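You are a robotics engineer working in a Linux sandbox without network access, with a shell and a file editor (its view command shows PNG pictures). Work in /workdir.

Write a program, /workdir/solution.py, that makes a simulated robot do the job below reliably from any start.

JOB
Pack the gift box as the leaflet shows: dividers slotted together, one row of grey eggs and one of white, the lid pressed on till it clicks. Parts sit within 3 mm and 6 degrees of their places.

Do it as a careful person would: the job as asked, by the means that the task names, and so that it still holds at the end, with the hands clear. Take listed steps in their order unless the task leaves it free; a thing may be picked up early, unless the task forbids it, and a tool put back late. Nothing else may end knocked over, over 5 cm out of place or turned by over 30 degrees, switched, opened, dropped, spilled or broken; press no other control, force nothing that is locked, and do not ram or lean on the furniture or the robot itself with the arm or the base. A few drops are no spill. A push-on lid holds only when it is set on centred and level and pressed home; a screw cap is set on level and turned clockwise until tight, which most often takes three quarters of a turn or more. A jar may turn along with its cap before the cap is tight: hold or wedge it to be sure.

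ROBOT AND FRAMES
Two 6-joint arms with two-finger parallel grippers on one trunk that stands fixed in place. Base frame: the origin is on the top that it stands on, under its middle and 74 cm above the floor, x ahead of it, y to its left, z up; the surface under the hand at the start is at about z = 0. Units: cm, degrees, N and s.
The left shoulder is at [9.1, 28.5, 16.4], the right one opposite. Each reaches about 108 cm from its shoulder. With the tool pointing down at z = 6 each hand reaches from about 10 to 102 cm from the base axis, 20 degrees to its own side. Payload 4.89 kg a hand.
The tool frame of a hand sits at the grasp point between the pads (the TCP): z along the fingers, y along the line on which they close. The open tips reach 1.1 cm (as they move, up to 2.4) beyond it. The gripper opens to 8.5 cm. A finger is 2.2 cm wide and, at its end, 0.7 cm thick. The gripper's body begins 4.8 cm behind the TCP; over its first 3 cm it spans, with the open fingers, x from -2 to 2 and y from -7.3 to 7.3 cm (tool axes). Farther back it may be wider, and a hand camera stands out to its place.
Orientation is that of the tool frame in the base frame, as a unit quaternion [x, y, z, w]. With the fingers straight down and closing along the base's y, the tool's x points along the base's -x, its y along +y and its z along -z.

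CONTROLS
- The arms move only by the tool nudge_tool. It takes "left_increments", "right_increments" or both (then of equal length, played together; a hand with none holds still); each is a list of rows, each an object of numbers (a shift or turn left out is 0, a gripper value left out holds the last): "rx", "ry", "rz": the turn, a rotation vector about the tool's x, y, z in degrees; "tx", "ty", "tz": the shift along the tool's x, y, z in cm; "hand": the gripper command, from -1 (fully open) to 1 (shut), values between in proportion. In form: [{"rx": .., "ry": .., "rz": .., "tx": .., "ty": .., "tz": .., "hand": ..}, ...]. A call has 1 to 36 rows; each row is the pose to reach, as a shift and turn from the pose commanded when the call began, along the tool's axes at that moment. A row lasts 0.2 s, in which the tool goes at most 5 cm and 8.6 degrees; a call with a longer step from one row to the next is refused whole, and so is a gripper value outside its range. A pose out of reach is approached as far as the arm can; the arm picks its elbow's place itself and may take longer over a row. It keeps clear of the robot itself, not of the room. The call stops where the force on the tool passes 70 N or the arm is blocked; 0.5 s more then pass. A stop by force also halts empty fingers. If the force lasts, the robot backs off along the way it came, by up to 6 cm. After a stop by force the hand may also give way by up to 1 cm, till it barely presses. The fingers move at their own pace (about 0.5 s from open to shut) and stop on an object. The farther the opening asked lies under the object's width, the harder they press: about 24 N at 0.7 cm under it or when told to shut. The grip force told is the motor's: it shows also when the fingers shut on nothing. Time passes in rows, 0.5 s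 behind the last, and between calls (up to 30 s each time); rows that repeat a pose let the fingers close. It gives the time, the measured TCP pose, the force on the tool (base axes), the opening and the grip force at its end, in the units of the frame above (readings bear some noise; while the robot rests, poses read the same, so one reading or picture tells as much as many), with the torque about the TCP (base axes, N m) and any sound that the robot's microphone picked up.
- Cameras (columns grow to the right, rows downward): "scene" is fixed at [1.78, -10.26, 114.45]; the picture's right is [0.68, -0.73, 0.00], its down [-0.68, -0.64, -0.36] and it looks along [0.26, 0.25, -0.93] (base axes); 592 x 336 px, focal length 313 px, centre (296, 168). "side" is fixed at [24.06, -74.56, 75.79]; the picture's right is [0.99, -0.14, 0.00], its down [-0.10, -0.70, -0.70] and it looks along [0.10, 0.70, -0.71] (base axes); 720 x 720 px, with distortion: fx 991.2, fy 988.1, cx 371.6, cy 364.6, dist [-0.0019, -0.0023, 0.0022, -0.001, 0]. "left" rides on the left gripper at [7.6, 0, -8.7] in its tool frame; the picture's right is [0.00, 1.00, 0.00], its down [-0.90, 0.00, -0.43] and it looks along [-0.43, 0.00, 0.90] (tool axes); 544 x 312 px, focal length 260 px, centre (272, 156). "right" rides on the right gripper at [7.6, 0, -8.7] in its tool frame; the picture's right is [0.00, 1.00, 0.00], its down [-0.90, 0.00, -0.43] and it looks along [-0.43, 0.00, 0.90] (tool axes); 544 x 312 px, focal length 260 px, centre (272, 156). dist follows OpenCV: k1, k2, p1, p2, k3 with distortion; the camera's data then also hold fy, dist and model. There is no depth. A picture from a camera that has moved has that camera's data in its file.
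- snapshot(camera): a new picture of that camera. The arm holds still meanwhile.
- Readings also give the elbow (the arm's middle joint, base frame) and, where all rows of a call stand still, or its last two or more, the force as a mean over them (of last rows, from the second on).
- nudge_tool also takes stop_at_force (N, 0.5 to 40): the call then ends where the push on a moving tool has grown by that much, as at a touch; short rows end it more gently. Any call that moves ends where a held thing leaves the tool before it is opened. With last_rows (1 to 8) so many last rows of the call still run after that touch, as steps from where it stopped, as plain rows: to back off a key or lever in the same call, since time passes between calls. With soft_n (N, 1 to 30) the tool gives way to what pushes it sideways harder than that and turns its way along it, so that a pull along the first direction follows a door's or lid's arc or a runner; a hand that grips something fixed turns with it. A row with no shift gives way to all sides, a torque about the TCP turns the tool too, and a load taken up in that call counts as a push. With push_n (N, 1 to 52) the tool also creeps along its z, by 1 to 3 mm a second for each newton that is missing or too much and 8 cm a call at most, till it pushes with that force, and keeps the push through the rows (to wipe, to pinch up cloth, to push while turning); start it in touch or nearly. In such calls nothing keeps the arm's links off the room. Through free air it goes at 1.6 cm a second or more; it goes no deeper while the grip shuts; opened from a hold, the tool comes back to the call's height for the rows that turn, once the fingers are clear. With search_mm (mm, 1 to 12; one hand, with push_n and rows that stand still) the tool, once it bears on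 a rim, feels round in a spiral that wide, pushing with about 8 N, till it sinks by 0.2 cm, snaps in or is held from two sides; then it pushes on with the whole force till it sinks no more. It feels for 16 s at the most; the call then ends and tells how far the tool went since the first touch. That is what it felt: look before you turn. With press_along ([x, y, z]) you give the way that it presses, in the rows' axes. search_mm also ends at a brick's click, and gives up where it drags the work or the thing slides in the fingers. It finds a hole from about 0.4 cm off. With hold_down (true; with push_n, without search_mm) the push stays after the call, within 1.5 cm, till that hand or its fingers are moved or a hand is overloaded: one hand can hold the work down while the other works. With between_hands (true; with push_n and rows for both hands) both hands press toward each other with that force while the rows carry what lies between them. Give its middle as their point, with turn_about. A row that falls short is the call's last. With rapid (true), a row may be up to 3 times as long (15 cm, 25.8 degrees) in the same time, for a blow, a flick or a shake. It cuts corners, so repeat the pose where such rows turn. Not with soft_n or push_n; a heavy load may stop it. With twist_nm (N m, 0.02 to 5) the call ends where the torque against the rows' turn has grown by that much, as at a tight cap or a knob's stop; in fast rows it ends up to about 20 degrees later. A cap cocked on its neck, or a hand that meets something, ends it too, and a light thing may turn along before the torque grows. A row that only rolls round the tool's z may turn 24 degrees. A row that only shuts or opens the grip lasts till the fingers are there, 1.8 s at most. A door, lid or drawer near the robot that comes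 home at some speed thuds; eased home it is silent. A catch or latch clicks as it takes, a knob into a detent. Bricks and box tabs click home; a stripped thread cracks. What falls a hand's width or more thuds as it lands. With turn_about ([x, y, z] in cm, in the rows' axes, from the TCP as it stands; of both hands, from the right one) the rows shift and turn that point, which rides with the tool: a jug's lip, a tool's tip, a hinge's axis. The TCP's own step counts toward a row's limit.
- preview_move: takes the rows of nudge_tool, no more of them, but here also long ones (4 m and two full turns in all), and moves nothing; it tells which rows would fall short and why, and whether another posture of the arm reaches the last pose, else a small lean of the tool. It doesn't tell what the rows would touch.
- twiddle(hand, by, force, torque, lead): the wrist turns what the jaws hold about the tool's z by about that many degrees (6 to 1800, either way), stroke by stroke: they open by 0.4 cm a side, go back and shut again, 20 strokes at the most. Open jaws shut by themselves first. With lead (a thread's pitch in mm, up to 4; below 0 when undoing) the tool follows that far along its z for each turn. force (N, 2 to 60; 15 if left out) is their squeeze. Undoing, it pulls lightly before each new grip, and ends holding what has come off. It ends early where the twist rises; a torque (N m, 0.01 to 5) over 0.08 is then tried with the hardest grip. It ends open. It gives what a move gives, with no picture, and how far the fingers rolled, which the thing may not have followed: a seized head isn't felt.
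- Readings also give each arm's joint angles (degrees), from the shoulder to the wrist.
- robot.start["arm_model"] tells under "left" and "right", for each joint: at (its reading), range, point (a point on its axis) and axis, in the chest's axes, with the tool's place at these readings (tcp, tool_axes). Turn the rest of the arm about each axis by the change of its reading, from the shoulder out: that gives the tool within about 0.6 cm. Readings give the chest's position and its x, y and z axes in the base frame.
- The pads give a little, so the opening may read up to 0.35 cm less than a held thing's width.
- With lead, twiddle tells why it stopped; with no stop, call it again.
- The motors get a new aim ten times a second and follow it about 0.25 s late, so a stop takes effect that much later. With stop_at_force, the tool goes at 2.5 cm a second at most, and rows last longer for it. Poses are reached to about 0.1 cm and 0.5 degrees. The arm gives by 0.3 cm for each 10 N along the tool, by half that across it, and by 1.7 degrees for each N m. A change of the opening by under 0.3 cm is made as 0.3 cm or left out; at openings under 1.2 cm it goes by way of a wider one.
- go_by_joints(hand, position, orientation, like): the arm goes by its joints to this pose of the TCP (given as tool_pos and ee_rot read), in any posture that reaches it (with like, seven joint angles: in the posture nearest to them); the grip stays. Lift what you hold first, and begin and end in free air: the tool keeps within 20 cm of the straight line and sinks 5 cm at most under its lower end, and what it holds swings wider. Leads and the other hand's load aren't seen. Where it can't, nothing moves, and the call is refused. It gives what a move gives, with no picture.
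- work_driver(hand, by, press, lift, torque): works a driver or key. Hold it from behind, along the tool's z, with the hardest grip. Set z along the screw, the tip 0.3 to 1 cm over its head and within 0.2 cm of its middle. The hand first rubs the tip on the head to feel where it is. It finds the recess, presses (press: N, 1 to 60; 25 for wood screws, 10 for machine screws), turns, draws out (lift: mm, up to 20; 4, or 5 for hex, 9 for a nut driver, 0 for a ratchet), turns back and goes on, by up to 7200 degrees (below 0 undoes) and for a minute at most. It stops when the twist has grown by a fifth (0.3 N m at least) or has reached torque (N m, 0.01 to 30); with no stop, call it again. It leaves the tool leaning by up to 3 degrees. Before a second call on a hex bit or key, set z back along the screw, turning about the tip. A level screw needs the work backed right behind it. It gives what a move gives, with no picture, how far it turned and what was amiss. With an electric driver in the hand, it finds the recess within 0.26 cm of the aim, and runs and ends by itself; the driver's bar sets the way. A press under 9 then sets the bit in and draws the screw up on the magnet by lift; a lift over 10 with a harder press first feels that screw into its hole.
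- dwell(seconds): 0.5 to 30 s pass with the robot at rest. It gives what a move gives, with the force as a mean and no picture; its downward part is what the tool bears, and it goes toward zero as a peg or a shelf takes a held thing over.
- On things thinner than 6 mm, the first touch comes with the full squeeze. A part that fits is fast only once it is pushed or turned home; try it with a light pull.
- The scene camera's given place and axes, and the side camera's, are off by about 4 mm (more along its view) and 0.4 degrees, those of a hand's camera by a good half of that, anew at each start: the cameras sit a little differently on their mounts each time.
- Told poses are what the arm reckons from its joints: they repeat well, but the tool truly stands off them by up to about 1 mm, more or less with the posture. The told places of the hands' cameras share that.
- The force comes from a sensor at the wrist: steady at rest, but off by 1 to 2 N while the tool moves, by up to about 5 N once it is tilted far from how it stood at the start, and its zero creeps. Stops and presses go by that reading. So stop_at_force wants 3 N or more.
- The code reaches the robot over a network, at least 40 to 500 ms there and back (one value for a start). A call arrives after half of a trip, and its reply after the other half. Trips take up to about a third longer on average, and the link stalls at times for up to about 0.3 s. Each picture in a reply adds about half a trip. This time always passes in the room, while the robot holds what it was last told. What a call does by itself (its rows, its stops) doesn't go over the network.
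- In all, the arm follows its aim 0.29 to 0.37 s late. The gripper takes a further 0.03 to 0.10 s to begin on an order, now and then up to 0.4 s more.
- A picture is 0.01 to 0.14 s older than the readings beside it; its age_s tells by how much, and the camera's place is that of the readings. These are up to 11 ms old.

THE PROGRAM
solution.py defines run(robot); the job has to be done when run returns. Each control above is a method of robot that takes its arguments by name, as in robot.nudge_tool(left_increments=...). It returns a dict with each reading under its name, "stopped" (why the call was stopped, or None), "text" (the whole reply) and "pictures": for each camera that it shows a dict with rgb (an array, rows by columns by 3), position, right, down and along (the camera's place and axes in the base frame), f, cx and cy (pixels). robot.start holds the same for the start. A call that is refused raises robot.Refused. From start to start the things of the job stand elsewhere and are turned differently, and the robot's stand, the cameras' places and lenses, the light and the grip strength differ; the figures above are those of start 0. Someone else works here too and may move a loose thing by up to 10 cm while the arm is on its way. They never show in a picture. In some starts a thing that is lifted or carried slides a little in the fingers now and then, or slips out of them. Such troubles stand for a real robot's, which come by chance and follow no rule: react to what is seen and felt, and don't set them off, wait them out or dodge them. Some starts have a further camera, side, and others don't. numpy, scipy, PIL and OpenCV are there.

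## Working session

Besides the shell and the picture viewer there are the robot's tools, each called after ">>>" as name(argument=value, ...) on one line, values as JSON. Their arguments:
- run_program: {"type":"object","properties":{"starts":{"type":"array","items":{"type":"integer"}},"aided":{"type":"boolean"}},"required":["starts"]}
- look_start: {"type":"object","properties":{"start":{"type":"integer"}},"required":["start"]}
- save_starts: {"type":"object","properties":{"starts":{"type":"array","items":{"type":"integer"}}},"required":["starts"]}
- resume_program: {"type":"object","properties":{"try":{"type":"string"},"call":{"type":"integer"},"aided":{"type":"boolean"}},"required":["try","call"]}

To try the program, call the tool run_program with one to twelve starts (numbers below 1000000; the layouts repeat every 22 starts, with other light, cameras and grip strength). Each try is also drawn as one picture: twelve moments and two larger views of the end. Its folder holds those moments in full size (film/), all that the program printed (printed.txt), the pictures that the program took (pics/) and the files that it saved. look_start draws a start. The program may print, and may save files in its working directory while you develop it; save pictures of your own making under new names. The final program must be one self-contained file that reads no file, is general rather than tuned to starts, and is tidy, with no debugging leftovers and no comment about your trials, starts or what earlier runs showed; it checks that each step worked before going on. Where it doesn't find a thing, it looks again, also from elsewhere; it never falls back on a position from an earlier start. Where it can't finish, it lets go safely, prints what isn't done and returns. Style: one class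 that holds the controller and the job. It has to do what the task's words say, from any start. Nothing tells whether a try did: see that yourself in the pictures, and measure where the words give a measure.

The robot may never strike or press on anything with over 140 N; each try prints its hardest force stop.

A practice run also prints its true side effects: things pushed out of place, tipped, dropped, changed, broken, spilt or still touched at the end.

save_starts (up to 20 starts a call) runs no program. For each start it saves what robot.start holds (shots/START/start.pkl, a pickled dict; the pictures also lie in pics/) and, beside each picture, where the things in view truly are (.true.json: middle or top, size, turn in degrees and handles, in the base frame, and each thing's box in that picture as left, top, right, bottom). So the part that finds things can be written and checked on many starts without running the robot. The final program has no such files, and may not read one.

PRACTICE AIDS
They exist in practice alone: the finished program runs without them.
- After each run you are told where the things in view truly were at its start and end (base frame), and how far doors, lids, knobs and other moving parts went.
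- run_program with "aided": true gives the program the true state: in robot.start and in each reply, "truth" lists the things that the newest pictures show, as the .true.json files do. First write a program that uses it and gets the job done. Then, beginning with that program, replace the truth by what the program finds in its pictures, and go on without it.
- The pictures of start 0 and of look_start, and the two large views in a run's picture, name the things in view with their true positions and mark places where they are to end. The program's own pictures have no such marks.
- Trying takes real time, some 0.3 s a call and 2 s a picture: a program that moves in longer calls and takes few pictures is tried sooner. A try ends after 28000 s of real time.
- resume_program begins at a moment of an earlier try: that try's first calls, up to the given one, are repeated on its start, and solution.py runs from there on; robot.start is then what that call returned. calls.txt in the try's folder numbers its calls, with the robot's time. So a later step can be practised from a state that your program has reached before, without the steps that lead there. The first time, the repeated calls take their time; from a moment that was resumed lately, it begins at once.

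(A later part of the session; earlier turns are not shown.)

```bash
cd /workdir/src; cat p0.py k.py pc.py p1.py
```

```text
"""Packs the gift box: long divider, two short dividers, a grey and a white row of eggs, lid.

Lengths are in cm, angles in degrees. A pose is (x, y, z, yaw, pitch, roll). A hand's frame
has x pointing away from its camera, y along the closing line and z up the wrist, so the pose
of a hand that points straight down has no pitch and no roll.
"""
from itertools import product
from types import SimpleNamespace

import cv2
import numpy as np
from scipy.spatial.transform import Rotation

HANDS = ('right', 'left')
OTHER = {'right': 'left', 'left': 'right'}
OUTWARD = {'right': -1, 'left': 1}
TO_TOOL = np.array([-1.0, 1.0, -1.0])       # hand axes to the robot's tool axes, and back
WIDEST = 8.5

# The arm as chains of spheres: radius and count for base, shoulder, upper arm, elbow,
# forearm, three wrist links, jaws and camera; then height, width and radius along a finger.
CHAINS = ((6.5, 4), (6, 4), (5, 8), (6.5, 4), (3.8, 10), (4, 4), (4, 4), (4, 5), (2.6, 3), (2.5, 2))
FINGER = np.array([(0.45, -0.65, 0.45), (0.45, 0, 0.45), (0.45, 0.65, 0.45), (1.5, -0.45, 0.7),
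                   (1.5, 0.45, 0.7), (2.8, 0, 1.1), (4.5, 0, 1.5)])
RADII = np.r_[[r for r, n in CHAINS for _ in range(n)], FINGER[:, 2], FINGER[:, 2]]
TRUNK, FOREARM, WRIST, JAWS, FINGERS = 14, 20, 34, 43, 48   # where these parts begin or end
FOLDS = ((slice(WRIST, None), slice(TRUNK), 3.4),           # parts of an arm that can meet, and their margin
         (slice(JAWS, None), slice(FOREARM, WRIST - 4), 2))
MARGINS = np.array([0.5, 4, 1, 2.5])        # kept on the way, as the arm cuts corners: see Packer.route

# Obstacles are rounded blocks: pose, half size and rounding.
ROOM = (((0, 0, 2, 0, 0, 0), (0, 0, 3), 6.3),               # camera post: foot, plate, pole
        ((-2, 0, 8.6, 0, 0, 0), (9, 2.7, 1.1), 2.0),
        ((-11, 0, 54, 0, -13.8, 0), (0, 0, 46), 4.5),
        ((125, 0, 0, 0, 0, 0), (50, 200, 200), 0),          # all beyond the work top
        ((0, 117, 0, 0, 0, 0), (200, 50, 28), 0),
        ((0, -117, 0, 0, 0, 0), (200, 50, 28), 0))
UNSEEN = ((75, 0, 0, 0, 0, 0), (30, 200, 27), 0)            # kept out of until the leaflet is found
TOP = ((0, 0, -50.6, 0, 0, 0), (200, 200, 50), 0)
BLOCKS = {'box': [*[((x, 0, 1.67, 0, 0, 0), (0.2, 5.4, 1.67), 0) for x in (-9.5, 9.5)],
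                  *[((0, y, 1.67, 0, 0, 0), (9.7, 0.2, 1.67), 0) for y in (-5.25, 5.25)]],
          'lid': [((0, 0, 1.95, 0, 0, 0), (9.9, 5.65, 1.95), 0)],
          'stand': [((0, 0, 0.5, 0, 0, 0), (4, 6, 0.5), 0),
                    *[((0, y, 1, 0, 0, 0), (4, 0.6, 0.9), 0) for y in (-4.2, 0, 4.2)]],
          'long': [((0, 0, 0, 0, 0, 0), (9.25, 0.15, 1.4), 0)],
          'short': [((0, 0, 0, 0, 0, 0), (5, 0.15, 1.4), 0)],
          'grey': [((0, 0, 0, 0, 0, 0), (0.5, 0, 0), 2.25)],
          'white': [((0, 0, 0, 0, 0, 0), (0.5, 0, 0), 2.25)],
          'leaflet': [((16.1, 0, 8.5, 0, -54, 0), (16.4, 21, 8), 1.5)]}
FREE_HEIGHT = 6.5                           # nothing loose on the top stands higher


def matrix(pose):
    """The 4 x 4 frame of a pose, or those of an array of poses."""
    pose = np.asarray(pose, float)
    turns = Rotation.from_euler('ZYX', pose[..., 3:].reshape(-1, 3), degrees=True)
    frame = np.zeros(pose.shape[:-1] + (4, 4))
    frame[..., :3, :3] = turns.as_matrix().reshape(pose.shape[:-1] + (3, 3))
    frame[..., :3, 3] = pose[..., :3]
    frame[..., 3, 3] = 1
    return frame


def pose_of(frame):
    turns = Rotation.from_matrix(frame[..., :3, :3].reshape(-1, 3, 3))
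    angles = turns.as_euler('ZYX', degrees=True).reshape(frame.shape[:-2] + (3,))
    return np.concatenate([frame[..., :3, 3], angles], -1)


def compose(outer, inner):
    """The pose in the base frame of what has the pose inner in the frame outer."""
    return pose_of(matrix(outer) @ matrix(inner))


def relative(outer, pose):
    """The pose as seen from the frame outer."""
    return pose_of(np.linalg.inv(matrix(outer)) @ matrix(pose))


def twist(step):
    """The frame of a small shift and turn, the turn given as a rotation vector in radians."""
    frame = np.eye(4)
    frame[:3, :3], frame[:3, 3] = Rotation.from_rotvec(step[3:]).as_matrix(), step[:3]
    return frame


def lattice(xs, ys, zs):
    return np.array([(x, y, z) for x in xs for y in ys for z in zs], float)


def carry(frame, points):
    return points @ np.swapaxes(frame[..., :3, :3], -1, -2) + frame[..., None, :3, 3]


def raised(pose, height):
    return np.asarray(pose, float) + (0, 0, height, 0, 0, 0)


def backed(pose, distance):
    """A hand's pose drawn back along its fingers."""
    return compose(pose, (0, 0, distance, 0, 0, 0))


def inverse(pose):
    return relative(pose, np.zeros(6))


def apart(first, second):
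    return np.linalg.norm(first[:3] - second[:3])


def unit(vectors):
    return vectors / (np.linalg.norm(vectors, axis=-1, keepdims=True) + 1e-12)


def wrap(angle, period=360):
    return (angle + period / 2) % period - period / 2


def facing(pose, model):
    """Of a pose and the same one turned end for end, the one that heads as a model does."""
    return pose if abs(wrap(pose[3] - model[3])) < 90 else compose(pose, HALF_TURN)


def tip_length(opening):
    """How far the fingertips reach beyond the TCP at an opening."""
    return np.sqrt(5.75 ** 2 - (opening / 2 - 0.55) ** 2) - 3.3


def sphere_gaps(centres, radii, others, other_radii):
    """The least gap between two sets of spheres, for each pose."""
    squares = ((centres ** 2).sum(-1)[..., None] + (others ** 2).sum(-1)[..., None, :]
               - 2 * centres @ np.swapaxes(others, -1, -2))
    return (np.sqrt(np.abs(squares)) - radii[:, None] - other_radii).min((-1, -2))


def block_gaps(centres, radii, blocks):
    """The least gap between a set of spheres and some rounded blocks, for each pose."""
    least = np.full(centres.shape[:-2], np.inf)
    for pose, half, rounding in blocks:
        beyond = np.abs(carry(np.linalg.inv(matrix(pose)), centres)) - half
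        distance = np.linalg.norm(np.maximum(beyond, 0), axis=-1) + np.minimum(beyond.max(-1), 0)
        least = np.minimum(least, (distance - rounding - radii).min(-1))
    return least


EGGS = ('grey', 'white')
DIVIDERS = ('long', 'short')
NAMES = {'long': 'long divider', 'short': 'short divider', 'grey': 'grey egg', 'white': 'white egg',
         'lid': 'lid', 'box': 'gift box'}
HALF_TURN = (0, 0, 0, 180, 0, 0)

# The parts in the leaflet's order, with their poses in the box.
SPOTS = [('long', (0, 0, 1.8, 0, 0, 0)),
         *[('short', (x, 0, 1.8, 90, 0, 0)) for x in (-3.13, 3.13)],
         *[(kind, (x, y, 2.65, 0, 0, 0)) for kind, y in zip(EGGS, (2.62, -2.62)) for x in (-6.26, 6.26, 0)],
         ('lid', (0, 0, 2.0, 0, 0, 0))]
HOLDS = {'long': (-1.9, 2.35, 0.3), 'short': (2.3, 2.35, 0.3), 'lid': (0, 7.1, 1.6)}   # TCP x and z, width
EDGE_HOLDS = {'long': {4.4: 10, 6.3: 10, 8: 12},            # how far out a lying divider is pinched, and the cost
              'short': {3.4: 10, 4.5: 11, 5.3: 14}}
SLOTS = {'long': lattice((-3.13, 3.13), [0], (0.4, 0.7, 1)), 'short': lattice([0], [0], (-0.4, -0.7, -1))}
HOVER = 10.0                                # how far a hand waits from what it is to take
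RIM = 3.55                                  # fingertips stay above this when they set an egg down
UPRIGHT = 0.94                              # least cosine of the lean of a divider that stands
SUNK = 2.2                                  # below this height a standing divider may be hidden

AREA = (-10, 62, 62)                        # least and greatest x and greatest |y| of loose things
VIEWS = (('right', 42, -12), ('right', 22, -20), ('right', 38, -40),
         ('left', 45, 25), ('left', 22, 12), ('left', 30, 48), ('left', 2, 16))
EGG = np.array([2.73, 2.23, 2.23])
CIRCLE = np.array([(np.cos(a), np.sin(a), 0) for a in np.linspace(0, 2 * np.pi, 48, endpoint=False)])
RESTING = {'box': 0, 'lid': 0, 'leaflet': 0, 'long': 2.4, 'short': 2.4}

# The coloured blocks of each thing (middle and half size), and points on and beside its colour.
SHAPES = {'box': (((0, 0, 1.02), (9.85, 5.58, 1.02)), ((0, 0, 2.67), (9.49, 5.25, 0.64))),
          'lid': (((0, 0, 5.65), (3.9, 0.73, 0.47)), *[((x, 0, 4.5), (0.4, 0.73, 0.68)) for x in (-3.5, 3.5)]),
          'long': (((0, 0, 0), (9.25, 0.15, 1.4)),),
          'short': (((0, 0, 0), (5, 0.15, 1.4)),)}
PROBES = {'box': (np.r_[lattice(np.linspace(-9.2, 9.2, 9), (-5, 5), [3]), lattice((-9.2, 9.2), (-2.6, 2.6), [3])],
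                  np.r_[lattice(np.linspace(-9, 9, 5), (-7.3, 7.3), [1.7]), lattice((-11.5, 11.5), (-4, 0, 4), [1.7])]),
          'lid': (np.r_[lattice(np.linspace(-3.6, 3.6, 5), (-0.5, 0.5), [6]), lattice((-7.7, -6, 6, 7.7), (-0.9, 0.9), [3.85])],
                  np.r_[lattice(np.linspace(-7, 7, 5), (-3.3, 3.3), [4.3]), lattice((-9.3, 9.3), (-1, 1), [3.85])]),
          'long': (lattice(np.linspace(-8.9, 8.9, 8), [0], (-1.1, 0, 1.1)),
                   np.r_[lattice((-10, 10), [0], (-1, 0, 1)), lattice((-7, 0, 7), [0], (-2, 2))]),
          'short': (lattice(np.linspace(-4.6, 4.6, 6), [0], (-1.1, 0, 1.1)),
                    np.r_[lattice((-5.7, 5.7), [0], (-1, 0, 1)), lattice((-4, 0, 4), [0], (-2, 2))]),
          'leaflet': (np.r_[lattice((0.4, 1), np.linspace(-20, 20, 9), [1]), *[lattice([s], (-20.3, 20.3), [1.38 * s]) for s in (3, 6, 9, 12)]],
                      np.r_[lattice([-0.8], np.linspace(-20, 20, 9), [0]), *[lattice([s], (-22.3, 22.3), [1.38 * s]) for s in (1, 3, 6)]])}

# How far a pose may be off: of a thing not yet found, one that lies somewhere, one that is held.
UNKNOWN = {'leaflet': (3, 3, 0, 4, 0, 0), 'box': (4, 4, 0, 90, 0, 0), 'lid': (4, 4, 1, 90, 4, 4),
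           **dict.fromkeys(DIVIDERS, (2, 2, 1.2, 90, 15, 60))}
LYING = {'box': (0.5, 0.5, 0, 2, 0, 0), 'lid': (0.6, 0.6, 0.1, 3, 0.5, 0.5),
         **dict.fromkeys(DIVIDERS, (0, 0.4, 0.05, 3, 0.3, 1)), **dict.fromkeys(EGGS, (0.6, 0.6, 0.2, 90, 0, 0))}
HELD = {'lid': (0.4, 0.15, 0.5, 1.5, 3, 1.5),
        **dict.fromkeys(DIVIDERS, (0.5, 0.15, 0.7, 1, 4, 1.5)), **dict.fromkeys(EGGS, (0.4, 0.4, 0.7, 12, 0, 0))}
PLACED = {'lid': (0.4, 0.4, 0.4, 3, 2, 2), **dict.fromkeys(DIVIDERS, (0.3, 0.3, 0.5, 3, 3, 1)),
          **dict.fromkeys(EGGS, (0.4, 0.4, 0.4, 30, 0, 0))}
TIED = (0.15, 0.15, 0, 0.5, 0, 0)
SLOPING = (0.5, 0.5, 0.2, 60, 25, 0)
FALLEN = (0.4, 0.4, 0.4, 3, 3, 10)
SUPPORT = {'box': 0.35, 'lid': 0.5, 'long': 0.45, 'short': 0.45, 'grey': 0.6, 'white': 0.6}   # least share of outline met


class Packer:
    """Controls the robot and does the job."""

    def __init__(self, robot):
        self.robot = robot
        self.reading = robot.start
        chest = np.array(robot.start['chest position'])
        self.base = {hand: chest + robot.start['arm_model'][hand]['point'][0] for hand in HANDS}
        self.mount = {}
        for hand in HANDS:
            shot, camera = robot.start['pictures'][hand], np.eye(4)
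            camera[:3] = np.transpose([shot[key] for key in ('right', 'down', 'along', 'position')])
            self.mount[hand] = matrix(relative(self.pose(hand), pose_of(camera)))
        self.tint = dict.fromkeys(HANDS, np.array([0.05, 0, -0.2]))
        self.uncalibrated = list(HANDS)
        self.surveys = 0
        self.random = np.random.default_rng(0)
        self.caution = 0.0                  # more room to keep between the arms
        self.active = HANDS[0]
        self.load = dict.fromkeys(HANDS)    # kind, width, pose in the hand and origin of what is held
        self.clicked = False
        self.leaflet = None
        self.box = None
        self.stand = []                     # the dividers' stand, once it is known
        self.things = []                    # the loose parts, each a kind and a pose
        self.packed = set()                 # the entries of SPOTS that are filled
        self.failed = []                    # hand and pose of grasps that came to nothing

    # ------------------------------------------------------------------ moving

    def pose(self, hand):
        frame = np.eye(4)
        frame[:3, :3] = Rotation.from_quat(self.reading[hand + '_ee_rot']).as_matrix() * TO_TOOL
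        frame[:3, 3] = self.reading[hand + '_tool_pos']
        return pose_of(frame)

    def opening(self, hand):
        return self.reading[hand + '_opening']

    def nudge(self, hand, rows, **options):
        self.reading = self.robot.nudge_tool(**{hand + '_increments': rows}, **options)
        self.clicked |= any(word in self.reading.get('heard', '') for word in ('snap', 'click'))
        return self.reading['stopped']

    def set_grip(self, hand, opening):
        self.nudge(hand, [{'hand': 1 - 2 * opening / WIDEST}])

    def rows(self, hand, path):
        """Rows that take the hand from where it is through the poses of a path."""
        steps = np.linalg.inv(matrix(self.pose(hand))) @ matrix(path)
        turns = Rotation.from_matrix(steps[:, :3, :3]).as_rotvec(degrees=True)
        values = np.c_[steps[:, :3, 3] * TO_TOOL, turns * TO_TOOL]
        return [dict(zip(('tx', 'ty', 'tz', 'rx', 'ry', 'rz'), row)) for row in values.tolist()]

    @staticmethod
    def path(corners, step=4.0):
        """Poses a row apart along straight lines through the corners, without the first."""
        legs = []
        for start, end in zip(corners, corners[1:]):
            way = end - start
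            count = int(max(np.linalg.norm(way[:3]) / step, np.abs(way[3:]).sum() / 8)) + 1
            legs.append(start + way * np.arange(1, count + 1)[:, None] / count)
        return np.concatenate(legs)

    def follow(self, hand, path, **options):
        """Moves along a path and comes to rest; tells whether the force stopped it."""
        while len(path):
            turned = np.cumsum(np.abs(np.diff(path[:, 3:], axis=0, prepend=path[:1, 3:])).sum(1))
            count = min(34, int((turned < 160).sum()))
            rows = self.rows(hand, path[:count])
            stopped = self.nudge(hand, rows + rows[-1:] * 2, **options)
            if self.load[hand] and self.opening(hand) < self.load[hand].width / 2:
                lost, self.load[hand] = self.load[hand], None
                raise RuntimeError(f'the {NAMES[lost.kind]} slipped out of the {hand} hand')
            if stopped:
                return True
            if np.linalg.norm(self.pose(hand)[:3] - path[count - 1, :3]) > 2.5:
                self.caution = min(self.caution + 0.7, 2.8)
                raise RuntimeError(f'the {hand} arm fell short')
            path = path[count:]
        return False

    def straight(self, hand, goal, step=2.0, **options):
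        start = self.pose(hand)
        goal = np.r_[goal[:3], start[3] + wrap(goal[3] - start[3]), goal[4:]]
        return self.follow(hand, self.path([start, goal], step), **options)

    def rise(self, hand, height, step=2.0, **options):
        return self.straight(hand, raised(self.pose(hand), height), step, **options)

    def withdraw(self, hand, distance):
        """Draws a hand up; where its arm has no room for that, it goes back along its fingers."""
        start = self.pose(hand)
        paths = [self.path([start, raised(start, up), raised(backed(start, distance - up), up)], 2)
                 for up in (distance, 3, 0)]
        room = [self.own_room(hand, path, self.opening(hand), self.load[hand]).min() for path in paths]
        self.follow(hand, paths[np.argmax(np.minimum(room, 1))])

    # ---------------------------------------------------------------- planning

    def arm(self, hand, poses, opening=WIDEST):
        """Sphere centres of an arm for poses of its hand, whether its joints allow each
        pose, and the bearing of its first joint."""
        frames = matrix(np.atleast_2d(poses))
        ahead, across, up, tcp = frames[:, :3].transpose(2, 0, 1)
        base = self.base[hand] + 0 * tcp
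        wrist = tcp + 24.2 * up
        offset = wrist - base
        reach = np.hypot(offset[:, 0], offset[:, 1])
        bearing = (np.arctan2(offset[:, 1], offset[:, 0])
                   + OUTWARD[hand] * np.arcsin(13.4 / np.maximum(reach, 13.4)))
        out = np.c_[np.cos(bearing), np.sin(bearing), 0 * bearing]
        vertical = np.array([0, 0, 1.0])
        left = np.cross(vertical, out)
        inward = -OUTWARD[hand] * left
        link = unit(np.cross(left, up))
        bend = wrist - 10 * link
        far, high = ((bend - base) * out).sum(1), (bend - base)[:, 2]
        fold = np.arccos(np.clip((far ** 2 + high ** 2 - 42.5 ** 2 - 39.2 ** 2) / (2 * 42.5 * 39.2), -1, 1))
        lean = np.arctan2(far, high) - np.arctan2(39.2 * np.sin(fold), 42.5 + 39.2 * np.cos(fold))
        elbow = base + 42.5 * (np.sin(lean)[:, None] * out + np.cos(lean)[:, None] * vertical)
        spin = np.arctan2((np.cross(link, ahead) * up).sum(1), (link * ahead).sum(1))
        bearing, fold, spin = np.degrees([bearing, fold, spin])
        allowed = (reach > 16) & (fold > 14) & (fold < 158) & (np.abs(bearing) < 167) & (np.abs(spin) < 171)
        knuckle = (2.9 + opening / 4) * across
        ends = ((base - 16.4 * vertical, base + 2 * vertical), (base, base + 15 * inward),
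                (base + 13.8 * inward, elbow + 13.8 * inward), (elbow + 14 * inward, elbow + 2 * inward),
                (elbow + 0.7 * inward, bend - 12.7 * inward), (bend - 12.7 * inward, bend),
                (bend - 2 * link, wrist), (wrist + 2 * up, tcp + 10 * up),
                (tcp + 6.3 * up - knuckle, tcp + 6.3 * up + knuckle),
                (tcp + 11 * up - 4 * ahead, tcp + 10 * up - 8 * ahead))
        parts = [np.linspace(a, b, count, axis=1) for (a, b), (_, count) in zip(ends, CHAINS)]
        for side in (-1, 1):
            finger = np.c_[FINGER[:, 1], side * (opening / 2 + FINGER[:, 2]), FINGER[:, 0] - tip_length(opening)]
            parts.append(carry(frames, finger))
        return np.concatenate(parts, 1), allowed, bearing

    def spheres(self, hand, poses, opening, load):
        """As arm, with the spheres of a load (its kind and its pose in the hand) and the radii."""
        centres, allowed, _ = self.arm(hand, poses, opening)
        if load is None:
            return centres, RADII, allowed
        middle, half, rounding = BLOCKS[load.kind][0]
        radius = half[2] + rounding
        spans = [np.linspace(-1, 1, int(h / radius) + 2) * max(h + rounding - radius, 0) for h in half[:2]]
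        grid = np.unique([(x, y, middle[2]) for x in spans[0] for y in spans[1]], axis=0)
        points = carry(matrix(np.atleast_2d(poses)) @ matrix(load.grip), grid)
        return np.concatenate([centres, points], 1), np.r_[RADII, [radius] * len(grid)], allowed

    @staticmethod
    def blocks(things):
        return [(compose(t.pose, middle), half, rounding) for t in things for middle, half, rounding in BLOCKS[t.kind]]

    def own_gaps(self, hand, poses, opening, load, floor):
        """For each pose, the room to spare between an arm and itself, what stands fixed and a floor."""
        centres, radii, allowed = self.spheres(hand, poses, opening, load)
        fixed = [*ROOM, *(self.blocks([self.leaflet]) if self.leaflet else [UNSEEN])]
        folds = [sphere_gaps(centres[:, outer], radii[outer], centres[:, inner], radii[inner]) - margin
                 for outer, inner, margin in FOLDS]
        return np.array([np.where(allowed, np.min(folds, 0), -99),
                         block_gaps(centres[:, TRUNK:], radii[TRUNK:], fixed),
                         (centres[:, TRUNK:, 2] - radii[TRUNK:]).min(1) - floor])

    def own_room(self, hand, poses, opening, load=None, floor=-9.0):
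        return self.own_gaps(hand, poses, opening, load, floor).min(0)

    def shared_room(self, hand, poses, opening, load, other_pose):
        """The room to spare between an arm and the other arm, for each pose."""
        other = OTHER[hand]
        centres, radii, _ = self.spheres(hand, poses, opening, load)
        others, other_radii, _ = self.spheres(other, other_pose, self.opening(other), self.load[other])
        return sphere_gaps(centres[:, 8:], radii[8:], others, other_radii) - 3.2 - self.caution

    def rests(self, hand):
        """High poses in which an arm can wait, the usual one first."""
        bearings = OUTWARD[hand] * np.array([50, 80, 110, 140, 164, 15])
        frames = np.array([(*self.base[hand][:2], 40, bearing, 0, 0) for bearing in bearings])
        return compose(frames, (42, -13.4 * OUTWARD[hand], 0, 0, 0, 0))

    def route(self, hand, goal, other_pose):
        """A free path from the hand's pose to a goal, or None. The corners of the ways tried are
        given by distance and bearing from the arm's base, so that long legs swing about it."""
        def cartesian(corners):
            place = corners[:, 0] * np.exp(1j * np.radians(corners[:, 1]))
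            return np.c_[self.base[hand][:2] + np.c_[place.real, place.imag], corners[:, 2:]]

        def unwound(corners):
            bearing = self.arm(hand, cartesian(corners))[2]
            return np.c_[corners[:, :3], bearing + wrap(corners[:, 3] - bearing), corners[:, 4:]]

        def gaps(poses):
            state = self.opening(hand), self.load[hand]
            return np.c_[self.own_gaps(hand, poses, *state, FREE_HEIGHT).T,
                         self.shared_room(hand, poses, *state, other_pose)]

        def free(path, share):
            """Whether a path keeps a share of the margins, which may be less near a tight end."""
            distances = np.linalg.norm(path[:, None, :3] - poses[:, :3], axis=2)
            near_ends = (at_ends + 0.25 * share * distances[..., None]).min(1)
            return (gaps(path) >= np.minimum(near_ends, share * MARGINS)).all()

        poses = np.array([self.pose(hand), goal])
        at_ends, low = np.maximum(gaps(poses), -7) - 0.4, poses[:, 2].min()
        x, y = (poses[:, :2] - self.base[hand][:2]).T
        start, end = ends = unwound(np.c_[np.hypot(x, y), np.degrees(np.arctan2(y, x)), poses[:, 2:]])
        noise = np.random.default_rng(0).normal(size=(400, 6)) * np.linspace(0.1, 1.5, 400)[:, None]
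        vias = ends.mean(0) + noise * (20, 25, 10, 70, 10, 0)
        vias[:, [0, 2]] = np.abs(vias[:, [0, 2]] - (20, low)) + (20, low)
        vias = unwound(vias)
        vias = vias[(gaps(cartesian(vias)) > 0.4 * MARGINS).all(1)]
        heights = low + 4, ends[:, 2].max(), ends[:, 2].max() + 6, 38
        ways = [[], *[[via] for via in vias[:20]]]
        ways += [[raised(corner, max(height - corner[2], 0)) for corner in ends] for height in heights]
        ways += [[via] for via in vias[20:]] + list(zip(vias, vias[::-1]))
        for share, way in product((1, 0.4), ways):
            legs = zip([start, *way], [*way, end])
            corners = [np.linspace(a, b, int(abs(b[1] - a[1]) / 25) + 1, endpoint=False) for a, b in legs]
            path = self.path(cartesian(np.vstack([*corners, end])))
            if free(path, share):
                return path
        return None

    def reach(self, hand, goal, then=()):
        """Takes a hand to a goal in free air, if there is a way. An empty other hand makes room
        for that and for the poses that follow."""
        other, poses = OTHER[hand], np.array([goal, *then])
        places = [self.pose(other), *([] if self.load[other] else self.rests(other))]
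        room = [min(self.shared_room(hand, poses, self.opening(hand), self.load[hand], place).min(), 2.5)
                for place in places]
        for index in sorted(np.flatnonzero(np.greater(room, -0.7)), key=lambda index: -room[index]):
            path = self.route(hand, goal, places[index])
            aside = self.route(other, places[index], self.pose(hand)) if index and path is not None else []
            if path is not None and aside is not None:
                if self.follow(other, aside) or self.follow(hand, path):
                    raise RuntimeError('an arm was stopped on its way')
                return True
        return False

    def travel(self, hand, goal, then=()):
        if not self.reach(hand, goal, then):
            raise RuntimeError(f'there is no free way for the {hand} arm')
```

```bash
cd /workdir/src; cat p2.py
```

```text
    # ------------------------------------------------------------------ seeing

    def look(self, hand):
        """A picture from a hand's camera, balanced so that the work top is grey."""
        shot = self.robot.snapshot(camera=hand)['pictures'][hand]
        rgb = shot['rgb'].astype(np.float32)
        picture = SimpleNamespace(hand=hand, pose=self.pose(hand), f=shot['f'],
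                                  centre=np.array([shot['cx'], shot['cy']]) - 0.5)
        rows, columns = np.indices(rgb.shape[:2])
        flat = (np.dstack([columns, rows]) - picture.centre) / picture.f
        picture.rays = unit(np.dstack([flat, np.ones(rows.shape)])).astype(np.float32)
        picture.seen = ~self.robot_mask(picture)
        colours = cv2.blur(rgb, (5, 5))[picture.seen][::7]
        colours = colours[(colours.min(1) > 50) & (colours.max(1) < 245)]
        tints = np.log(colours / colours[:, 1:2])
        for radius in (0.2, 0.12, 0.08, 0.05)[0 if picture.pose[2] > 30 else 2:]:
            near = np.linalg.norm(tints - self.tint[hand], axis=1) < radius
            if near.sum() > 2000:
                self.tint[hand] = np.median(tints[near], axis=0)
        picture.rgb = (rgb / np.exp(self.tint[hand])).astype(np.float32)
        return picture

    def camera(self, picture):
        return matrix(picture.pose) @ self.mount[picture.hand]

    def project(self, picture, points):
        """Pixels and depths of points given in the base frame."""
        local = carry(np.linalg.inv(self.camera(picture)), points)
        depth = np.maximum(local[..., 2], 0.5)
        return local[..., :2] / depth[..., None] * picture.f + picture.centre, depth

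    def on_level(self, picture, height):
        """For each pixel, the point where its ray comes down to a height."""
        camera = self.camera(picture)
        rays = picture.rays @ camera[:3, :3].T
        return camera[:3, 3] + rays * (camera[2, 3] - height) / np.maximum(-rays[..., 2:], 0.01)

    def share(self, picture, points, mask):
        """The share of some points that a picture shows within a mask."""
        pixels = self.project(picture, points)[0].astype(np.float32)
        return cv2.remap(mask.astype(np.uint8), pixels[None], None, cv2.INTER_NEAREST).mean()

    def cover(self, picture, points):
        """The pixels within the outline of some points."""
        mask = np.zeros(picture.rays.shape[:2], np.uint8)
        cv2.fillConvexPoly(mask, cv2.convexHull(self.project(picture, points)[0].round().astype(np.int32)), 1)
        return mask > 0

    def robot_mask(self, picture):
        """The pixels in which the robot hides the work top."""
        hand, other = picture.hand, OTHER[picture.hand]
        post = np.r_[np.linspace((-11, 0, 8.6), (6, 0, 8.6), 6), np.linspace((0, 0, 3), (-16, 0, 74), 20)]
        centres = np.r_[self.arm(hand, picture.pose)[0][0, :WRIST - 4], post,
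                        self.arm(other, self.pose(other), self.opening(other))[0][0]]
        radii = np.r_[RADII[:WRIST - 4], [3.5] * len(post), RADII] * 1.1
        centres = carry(np.linalg.inv(self.camera(picture)), centres)
        limit = np.sqrt(np.maximum((centres ** 2).sum(1) - radii ** 2, 1))
        coarse = (picture.rays[1::2, 1::2] @ (centres.T / limit).astype(np.float32)).max(-1) > 1
        mask = cv2.resize(coarse.astype(np.uint8), picture.rays.shape[1::-1]) > 0
        half, tip = self.opening(hand) / 2, tip_length(self.opening(hand))
        pad = [(half - 0.1, -tip - 0.15), (half + 1.0, -tip - 0.15), (half + 1.7, 2.5 - tip), (half - 0.1, 4.5 - tip)]
        link = [(half - 0.2, 3.8 - tip), (half + 2.3, 3.7 - tip), (half / 2 + 4.2, 5.3), (0.8, 6.0)]
        for side in (-1, 1):
            for outline, depth in ((pad, 1.2), (link, 1.5)):
                corners = [(x, side * y, z) for x in (-depth, depth) for y, z in outline]
                mask |= self.cover(picture, carry(matrix(picture.pose), np.array(corners)))
        return mask

    @staticmethod
    def hues(rgb):
        """Redness and yellowness: the logarithms of red over green and of green over blue."""
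        logs = np.log(np.maximum(rgb, 0) + 6)
        return logs[..., 0] - logs[..., 1], logs[..., 1] - logs[..., 2]

    def coloured(self, kind, rgb):
        """Whether colours are those of a kind of thing."""
        red, yellow = self.hues(rgb)
        if kind in DIVIDERS:
            return (yellow > 0.13) & (yellow - red > 0.05)
        if kind == 'box':
            return (red > 0.33) & (yellow < 0.03)
        if kind == 'lid':
            return (red > 0.45) | (red + yellow > 0.7)
        if kind == 'grey':
            return (red < -0.11) & (yellow < 0.03)
        return (np.abs(red + 0.03) < 0.07) & (yellow < (-0.07 if kind == 'leaflet' else -0.04))

    @staticmethod
    def outline(kind, eye):
        """Points on a thing's outline as seen from an eye, with outward normals, in its frame."""
        if kind in EGGS:
            axis = eye / EGG
            first = unit(np.cross(axis, (0.3, 1, 0.1)))
            ring = CIRCLE[:, :1] * first + CIRCLE[:, 1:2] * unit(np.cross(axis, first))
            points = axis / (axis @ axis) + ring * np.sqrt(1 - 1 / (axis @ axis))
            return np.array([points * EGG, unit(points / EGG)])
        samples = []
        for middle, half in np.array(SHAPES[kind]):
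            facing = np.sign(eye - middle) * (np.abs(eye - middle) > half)
            for along, first, second in ((0, 1, 2), (1, 2, 0), (2, 0, 1)):
                for signs in ((-1, -1), (-1, 1), (1, -1), (1, 1)):
                    if (facing[first] == signs[0]) != (facing[second] == signs[1]):
                        corner, tangent = np.zeros(3), np.eye(3)[along]
                        corner[[first, second]] = signs
                        reach = max(half[along] - 0.3, 0.05)
                        samples += [(middle + corner * half + t * tangent, tangent, corner)
                                    for t in np.linspace(-reach, reach, int(reach * 6) + 4)]
        if kind == 'lid':
            samples += [((x, 0, 3.85) + 1.56 * out, (-out[1], out[0], 0), out) for x in (-6.79, 6.79) for out in CIRCLE]
        points, tangents, outward = np.array(samples).transpose(1, 0, 2)
        normals = unit(np.cross(points - eye, tangents))
        normals *= np.sign((normals * outward).sum(1, keepdims=True))
        rays = points + 0.01 * normals - eye + 1e-9
        free = np.ones(len(points), bool)
        for middle, half in np.array(SHAPES[kind]):
            low, high = (middle - half - eye) / rays, (middle + half - eye) / rays
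            free &= np.minimum(low, high).max(1) > np.maximum(low, high).min(1)
        return np.array([points[free], normals[free]])

    @staticmethod
    def exposed(kind, frames, points):
        """Which points of a thing are sure to show: a standing divider may have its foot in a slot."""
        standing = (np.abs(frames[..., 2, 2:3]) > UPRIGHT) & (kind in DIVIDERS)
        return ~standing | (carry(frames, points)[..., 2] > np.minimum(frames[..., 2, 3:] - 0.7, SUNK))

    def edges(self, picture, kind, pixels, directions, span):
        """Looks for a thing's edge up to span pixels to either side of where it is expected.
        Gives the offsets, how clear each edge is, and which places were in view."""
        steps = np.arange(-span - 2.5, span + 2.6, 0.5)
        grid = (pixels[:, None] + directions[:, None] * steps[:, None]).astype(np.float32)
        sideways = np.float32(directions[:, None, ::-1] * (1, -1))
        profile = sum(cv2.remap(picture.rgb, grid + k * sideways, None, cv2.INTER_CUBIC) for k in (-1, 0, 1)) / 3
        seen = cv2.remap(picture.seen.astype(np.uint8), grid, None, cv2.INTER_NEAREST) > 0
        change, (red, yellow) = profile[:, 3:-7] - profile[:, 7:-3], self.hues(profile)
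        if kind in EGGS:
            strength = np.linalg.norm(2 * change - change.mean(2, keepdims=True), axis=2)
            strength = np.where(red[:, 9:-1] > 0.15, change @ (-0.4, 1.4, 1.4), strength)
            strength *= 80 / (profile.mean((1, 2))[:, None] + 30) * np.where(red[:, :-10] < 0.1, 1, 0.2)
        elif kind in DIVIDERS:
            strength = change @ (-0.3, 1.3, -1) * ((yellow > 0.09) & (yellow - red > -0.15))[:, 2:-8]
            strength *= ~self.coloured(kind, profile[:, 10:])
        else:
            strength = change @ (0.6, -0.6, 0) * (red[:, :-10] > 0.2)
            strength *= red[:, 10:] < np.maximum(0.45 * red[:, :-10], 0.15)
        before, peak, after = strength[:, :-2], strength[:, 1:-1], strength[:, 2:]
        merit = peak * ((peak >= before) & (peak > after) & (peak > 3) & seen[:, 1:-11] & seen[:, 11:-1])
        offsets = steps[6:-6] + 0.25 * (before - after) / np.minimum(before - 2 * peak + after, -1e-6)
        best = np.arange(len(peak)), (np.sqrt(merit) * np.exp(-0.5 * (steps[6:-6] / span) ** 2)).argmax(1)
        middle = len(steps) // 2
        return offsets[best].clip(-span, span), np.minimum(merit[best] / 10, 1), seen[:, middle - 5] & seen[:, middle + 5]

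    def fit(self, pictures, kind, pose, freedom, reach=0.6, start=np.zeros(6), camera_freedom=0.0):
        """Moves a thing until its outline lies on the edges within reach in some pictures. Freedom
        is how far each figure of its pose may be off, with x along its heading. Gives its pose, the
        share of its outline that was met, and its move in units of the freedom; start is a first
        guess at that move. With camera_freedom the camera's mount is corrected as well."""
        scale = np.r_[freedom[:3], np.radians(freedom[:2:-1]), camera_freedom * np.repeat([1, 0.02], 3)]
        axes, tilt = matrix((*pose[:4], 0, 0)) @ twist(start * scale[:6]), matrix((0, 0, 0, 0, *pose[4:]))
        moved, support = np.r_[start, np.zeros(6)], 0.0
        distance = min(apart(self.camera(picture)[:3, 3], pose) for picture in pictures)
        for span in np.r_[np.geomspace(np.clip(reach * pictures[0].f / distance, 3, 24), 2, 6).round(), 2]:
            found = []
            for picture in pictures:
                to_camera = np.linalg.inv(self.camera(picture)) @ axes
                outline = self.outline(kind, np.linalg.inv(to_camera @ tilt)[:3, 3])
                points, normals = outline[:, self.exposed(kind, axes @ tilt, outline[0])] @ tilt[:3, :3].T
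                local, turned = carry(to_camera, points), normals @ to_camera[:3, :3].T
                pixels, depth = self.project(picture, carry(axes, points))
                gain = picture.f / depth / np.linalg.norm(turned[:, :2], axis=1)
                rows = np.c_[normals, np.cross(points, normals), -turned, -np.cross(local, turned)]
                found.append((rows * gain[:, None] * scale, *self.edges(picture, kind, pixels, unit(turned[:, :2]), span)))
            rows, offsets, clarity, in_view = map(np.concatenate, zip(*found))
            step = np.zeros(12)
            for tolerance in (0.5 * span, 0.25 * span, 0.2 * span):
                weights = clarity / (1 + ((offsets - rows @ step) / tolerance) ** 2) ** 2 / (0.15 * span + 0.3) ** 2
                step = np.linalg.solve(rows.T * weights @ rows + np.eye(12), rows.T * weights @ offsets - moved)
            moved += step
            met = (clarity * in_view) @ (np.abs(offsets - rows @ step) < 0.9)
            support = met / max(in_view.sum(), 0.3 * len(rows) / len(pictures))
            axes = axes @ twist(step[:6] * scale[:6])
            self.mount[pictures[0].hand] = self.mount[pictures[0].hand] @ twist(step[6:] * scale[6:])
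        return SimpleNamespace(pose=pose_of(axes @ tilt), support=support, move=moved[:6])

    def best_fit(self, pictures, kind, pose, freedom):
        """As fit, but tries again and again from other starts. Of fits that are about as good,
        the one with the smaller move is taken."""
        def merit(fit):
            return fit.support - 0.02 * np.minimum(fit.move ** 2, 6).sum()

        reach = min(3 * max(freedom[:2]), 1.2)
        best = self.fit(pictures, kind, pose, freedom, reach)
        for k in range(1, 12):
            if merit(best) < 0.95:
                start = 2 * (k * np.sqrt([2, 3, 7, 13, 11, 5]) % 1) - 1 + k % 2 * best.move
                trial = self.fit(pictures, kind, pose, freedom, reach * (1, 0.4, 0.65)[k % 3], start)
                best = max(best, trial, key=merit)
        return best

    def off_leaflet(self, picture):
        """The pixels in which the work top shows, and neither the robot nor the leaflet."""
        x, y, _ = self.on_level(picture, 2.5).transpose(2, 0, 1)
        mask = picture.seen & (x > AREA[0]) & (x < AREA[1]) & (np.abs(y) < AREA[2])
        if self.leaflet is None:
            return mask
        sheet = matrix(compose(self.leaflet.pose, (0, 0, 0, 0, -54, 0)))
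        to_sheet = np.linalg.inv(sheet) @ self.camera(picture)
        rays = picture.rays @ to_sheet[:3, :3].T
        reach = -to_sheet[2, 3] / (rays[..., 2] + 1e-9)
        up, side = (to_sheet[axis, 3] + reach * rays[..., axis] for axis in (0, 1))
        return mask & ~((reach > 0) & (up > 0.5) & (up < 35) & (np.abs(side) < 22))

    def search(self, pictures, kind, masks):
        """The pose at which a thing covers its colour best within masks of some pictures, found by
        breeding random poses, and its misfit in cm."""
        inner, outer = PROBES[kind]
        fields, seeds = [], []
        for picture, mask in zip(pictures, masks):
            colour = self.coloured(kind, cv2.GaussianBlur(picture.rgb, (0, 0), 0.8)) & picture.seen
            colour = cv2.morphologyEx(colour.astype(np.uint8), cv2.MORPH_OPEN, np.ones((2, 2)))
            field = cv2.distanceTransform(1 - colour, cv2.DIST_L2, 3) - cv2.distanceTransform(colour, cv2.DIST_L2, 3)
            fields.append(np.where(mask, np.minimum(field, 999), np.nan).astype(np.float32))
            seeds.append(self.on_level(picture, inner[:, 2].mean() + RESTING[kind])[(colour > 0) & mask])
        seeds = np.concatenate(seeds)
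        if len(seeds) < 30:
            return None, np.inf
        poses = np.c_[self.random.choice(seeds, 4000)[:, :2], np.tile((RESTING[kind], 0, 0, 0), (4000, 1))]
        spread = np.array(UNKNOWN[kind], float)
        for round_ in range(16):
            poses = poses + self.random.normal(size=poses.shape) * spread * (np.arange(len(poses)) >= 60 * (round_ > 0))[:, None]
            frames, cap = matrix(poses), max(3 * 0.75 ** round_, 0.5)
            points, exposed = carry(frames, np.r_[inner, outer]), self.exposed(kind, frames, np.r_[inner, outer])
            misfit = np.maximum(-0.1 - points[:, :len(inner), 2].min(1), 0)
            for picture, field in zip(pictures, fields):
                pixels, depth = self.project(picture, points)
                away = cv2.remap(field, pixels.astype(np.float32), None, cv2.INTER_NEAREST, borderValue=np.nan)
                away = np.where(exposed, away * depth / picture.f, 0)
                misfit = misfit + np.nan_to_num(away[:, :len(inner)].clip(0, cap), nan=0.4 * cap).mean(1)
                misfit = misfit + np.nan_to_num((-away[:, len(inner):]).clip(0, cap), nan=0.1 * cap).mean(1)
            order = np.argsort(misfit)[:60]
            poses = np.tile(poses[order], (15, 1))
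            spread = np.minimum(spread, (3, 3, 1.5, 30, 15, 50)) * 0.8
        return poses[0], misfit[order[0]] / len(pictures)

    def eggs_in(self, picture, kind):
        """Fits of the eggs of a kind that a picture shows whole."""
        camera = self.camera(picture)[:3, 3]
        x, y = np.meshgrid(*[np.arange(c - 1.1 * camera[2], c + 1.1 * camera[2], 0.4) for c in camera[:2]])
        points = np.dstack([x, y, np.full(x.shape, 2.4)])
        pixels = self.project(picture, points)[0].astype(np.float32)
        top = cv2.remap(cv2.GaussianBlur(picture.rgb, (0, 0), 1), pixels, None, cv2.INTER_LINEAR)
        free = cv2.remap(self.off_leaflet(picture).astype(np.float32), pixels, None, cv2.INTER_NEAREST)
        radius = np.hypot(*np.mgrid[-11:12, -11:12]) * 0.4

        def mean(values, zone):
            kernel = zone / zone.sum()
            return cv2.filter2D(values * free, -1, kernel) / (cv2.filter2D(free, -1, kernel) + 0.02)

        red, yellow = self.hues(top)
        if kind == 'grey':
            feature = -6 * red.clip(-0.2, 0)
        else:
            feature = np.log(top[..., 2] + 6) - 2 * yellow.clip(-0.15, 0.05)
        contrast = mean(feature, radius < 1.8) - mean(feature, (radius > 3.2) & (radius < 4.4))
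        contrast *= (mean(self.coloured(kind, top).astype(np.float32), radius < 1.6) > 0.6) * free
        peaks = np.argwhere((contrast > 0.42) & (contrast == cv2.dilate(contrast, np.ones((9, 9)))))
        peaks = sorted(map(tuple, peaks), key=lambda peak: -contrast[peak])[:8]
        fits = [self.best_fit([picture], kind, np.r_[points[peak], 0, 0, 0], LYING[kind]) for peak in peaks]
        return [fit for fit in fits if fit.support > 0.7
                and self.share(picture, fit.pose[:3] + 2.3 * CIRCLE, picture.seen) > 0.8
                and self.share(picture, fit.pose[:3] + 1.3 * CIRCLE, self.coloured(kind, picture.rgb)) > 0.5]
```

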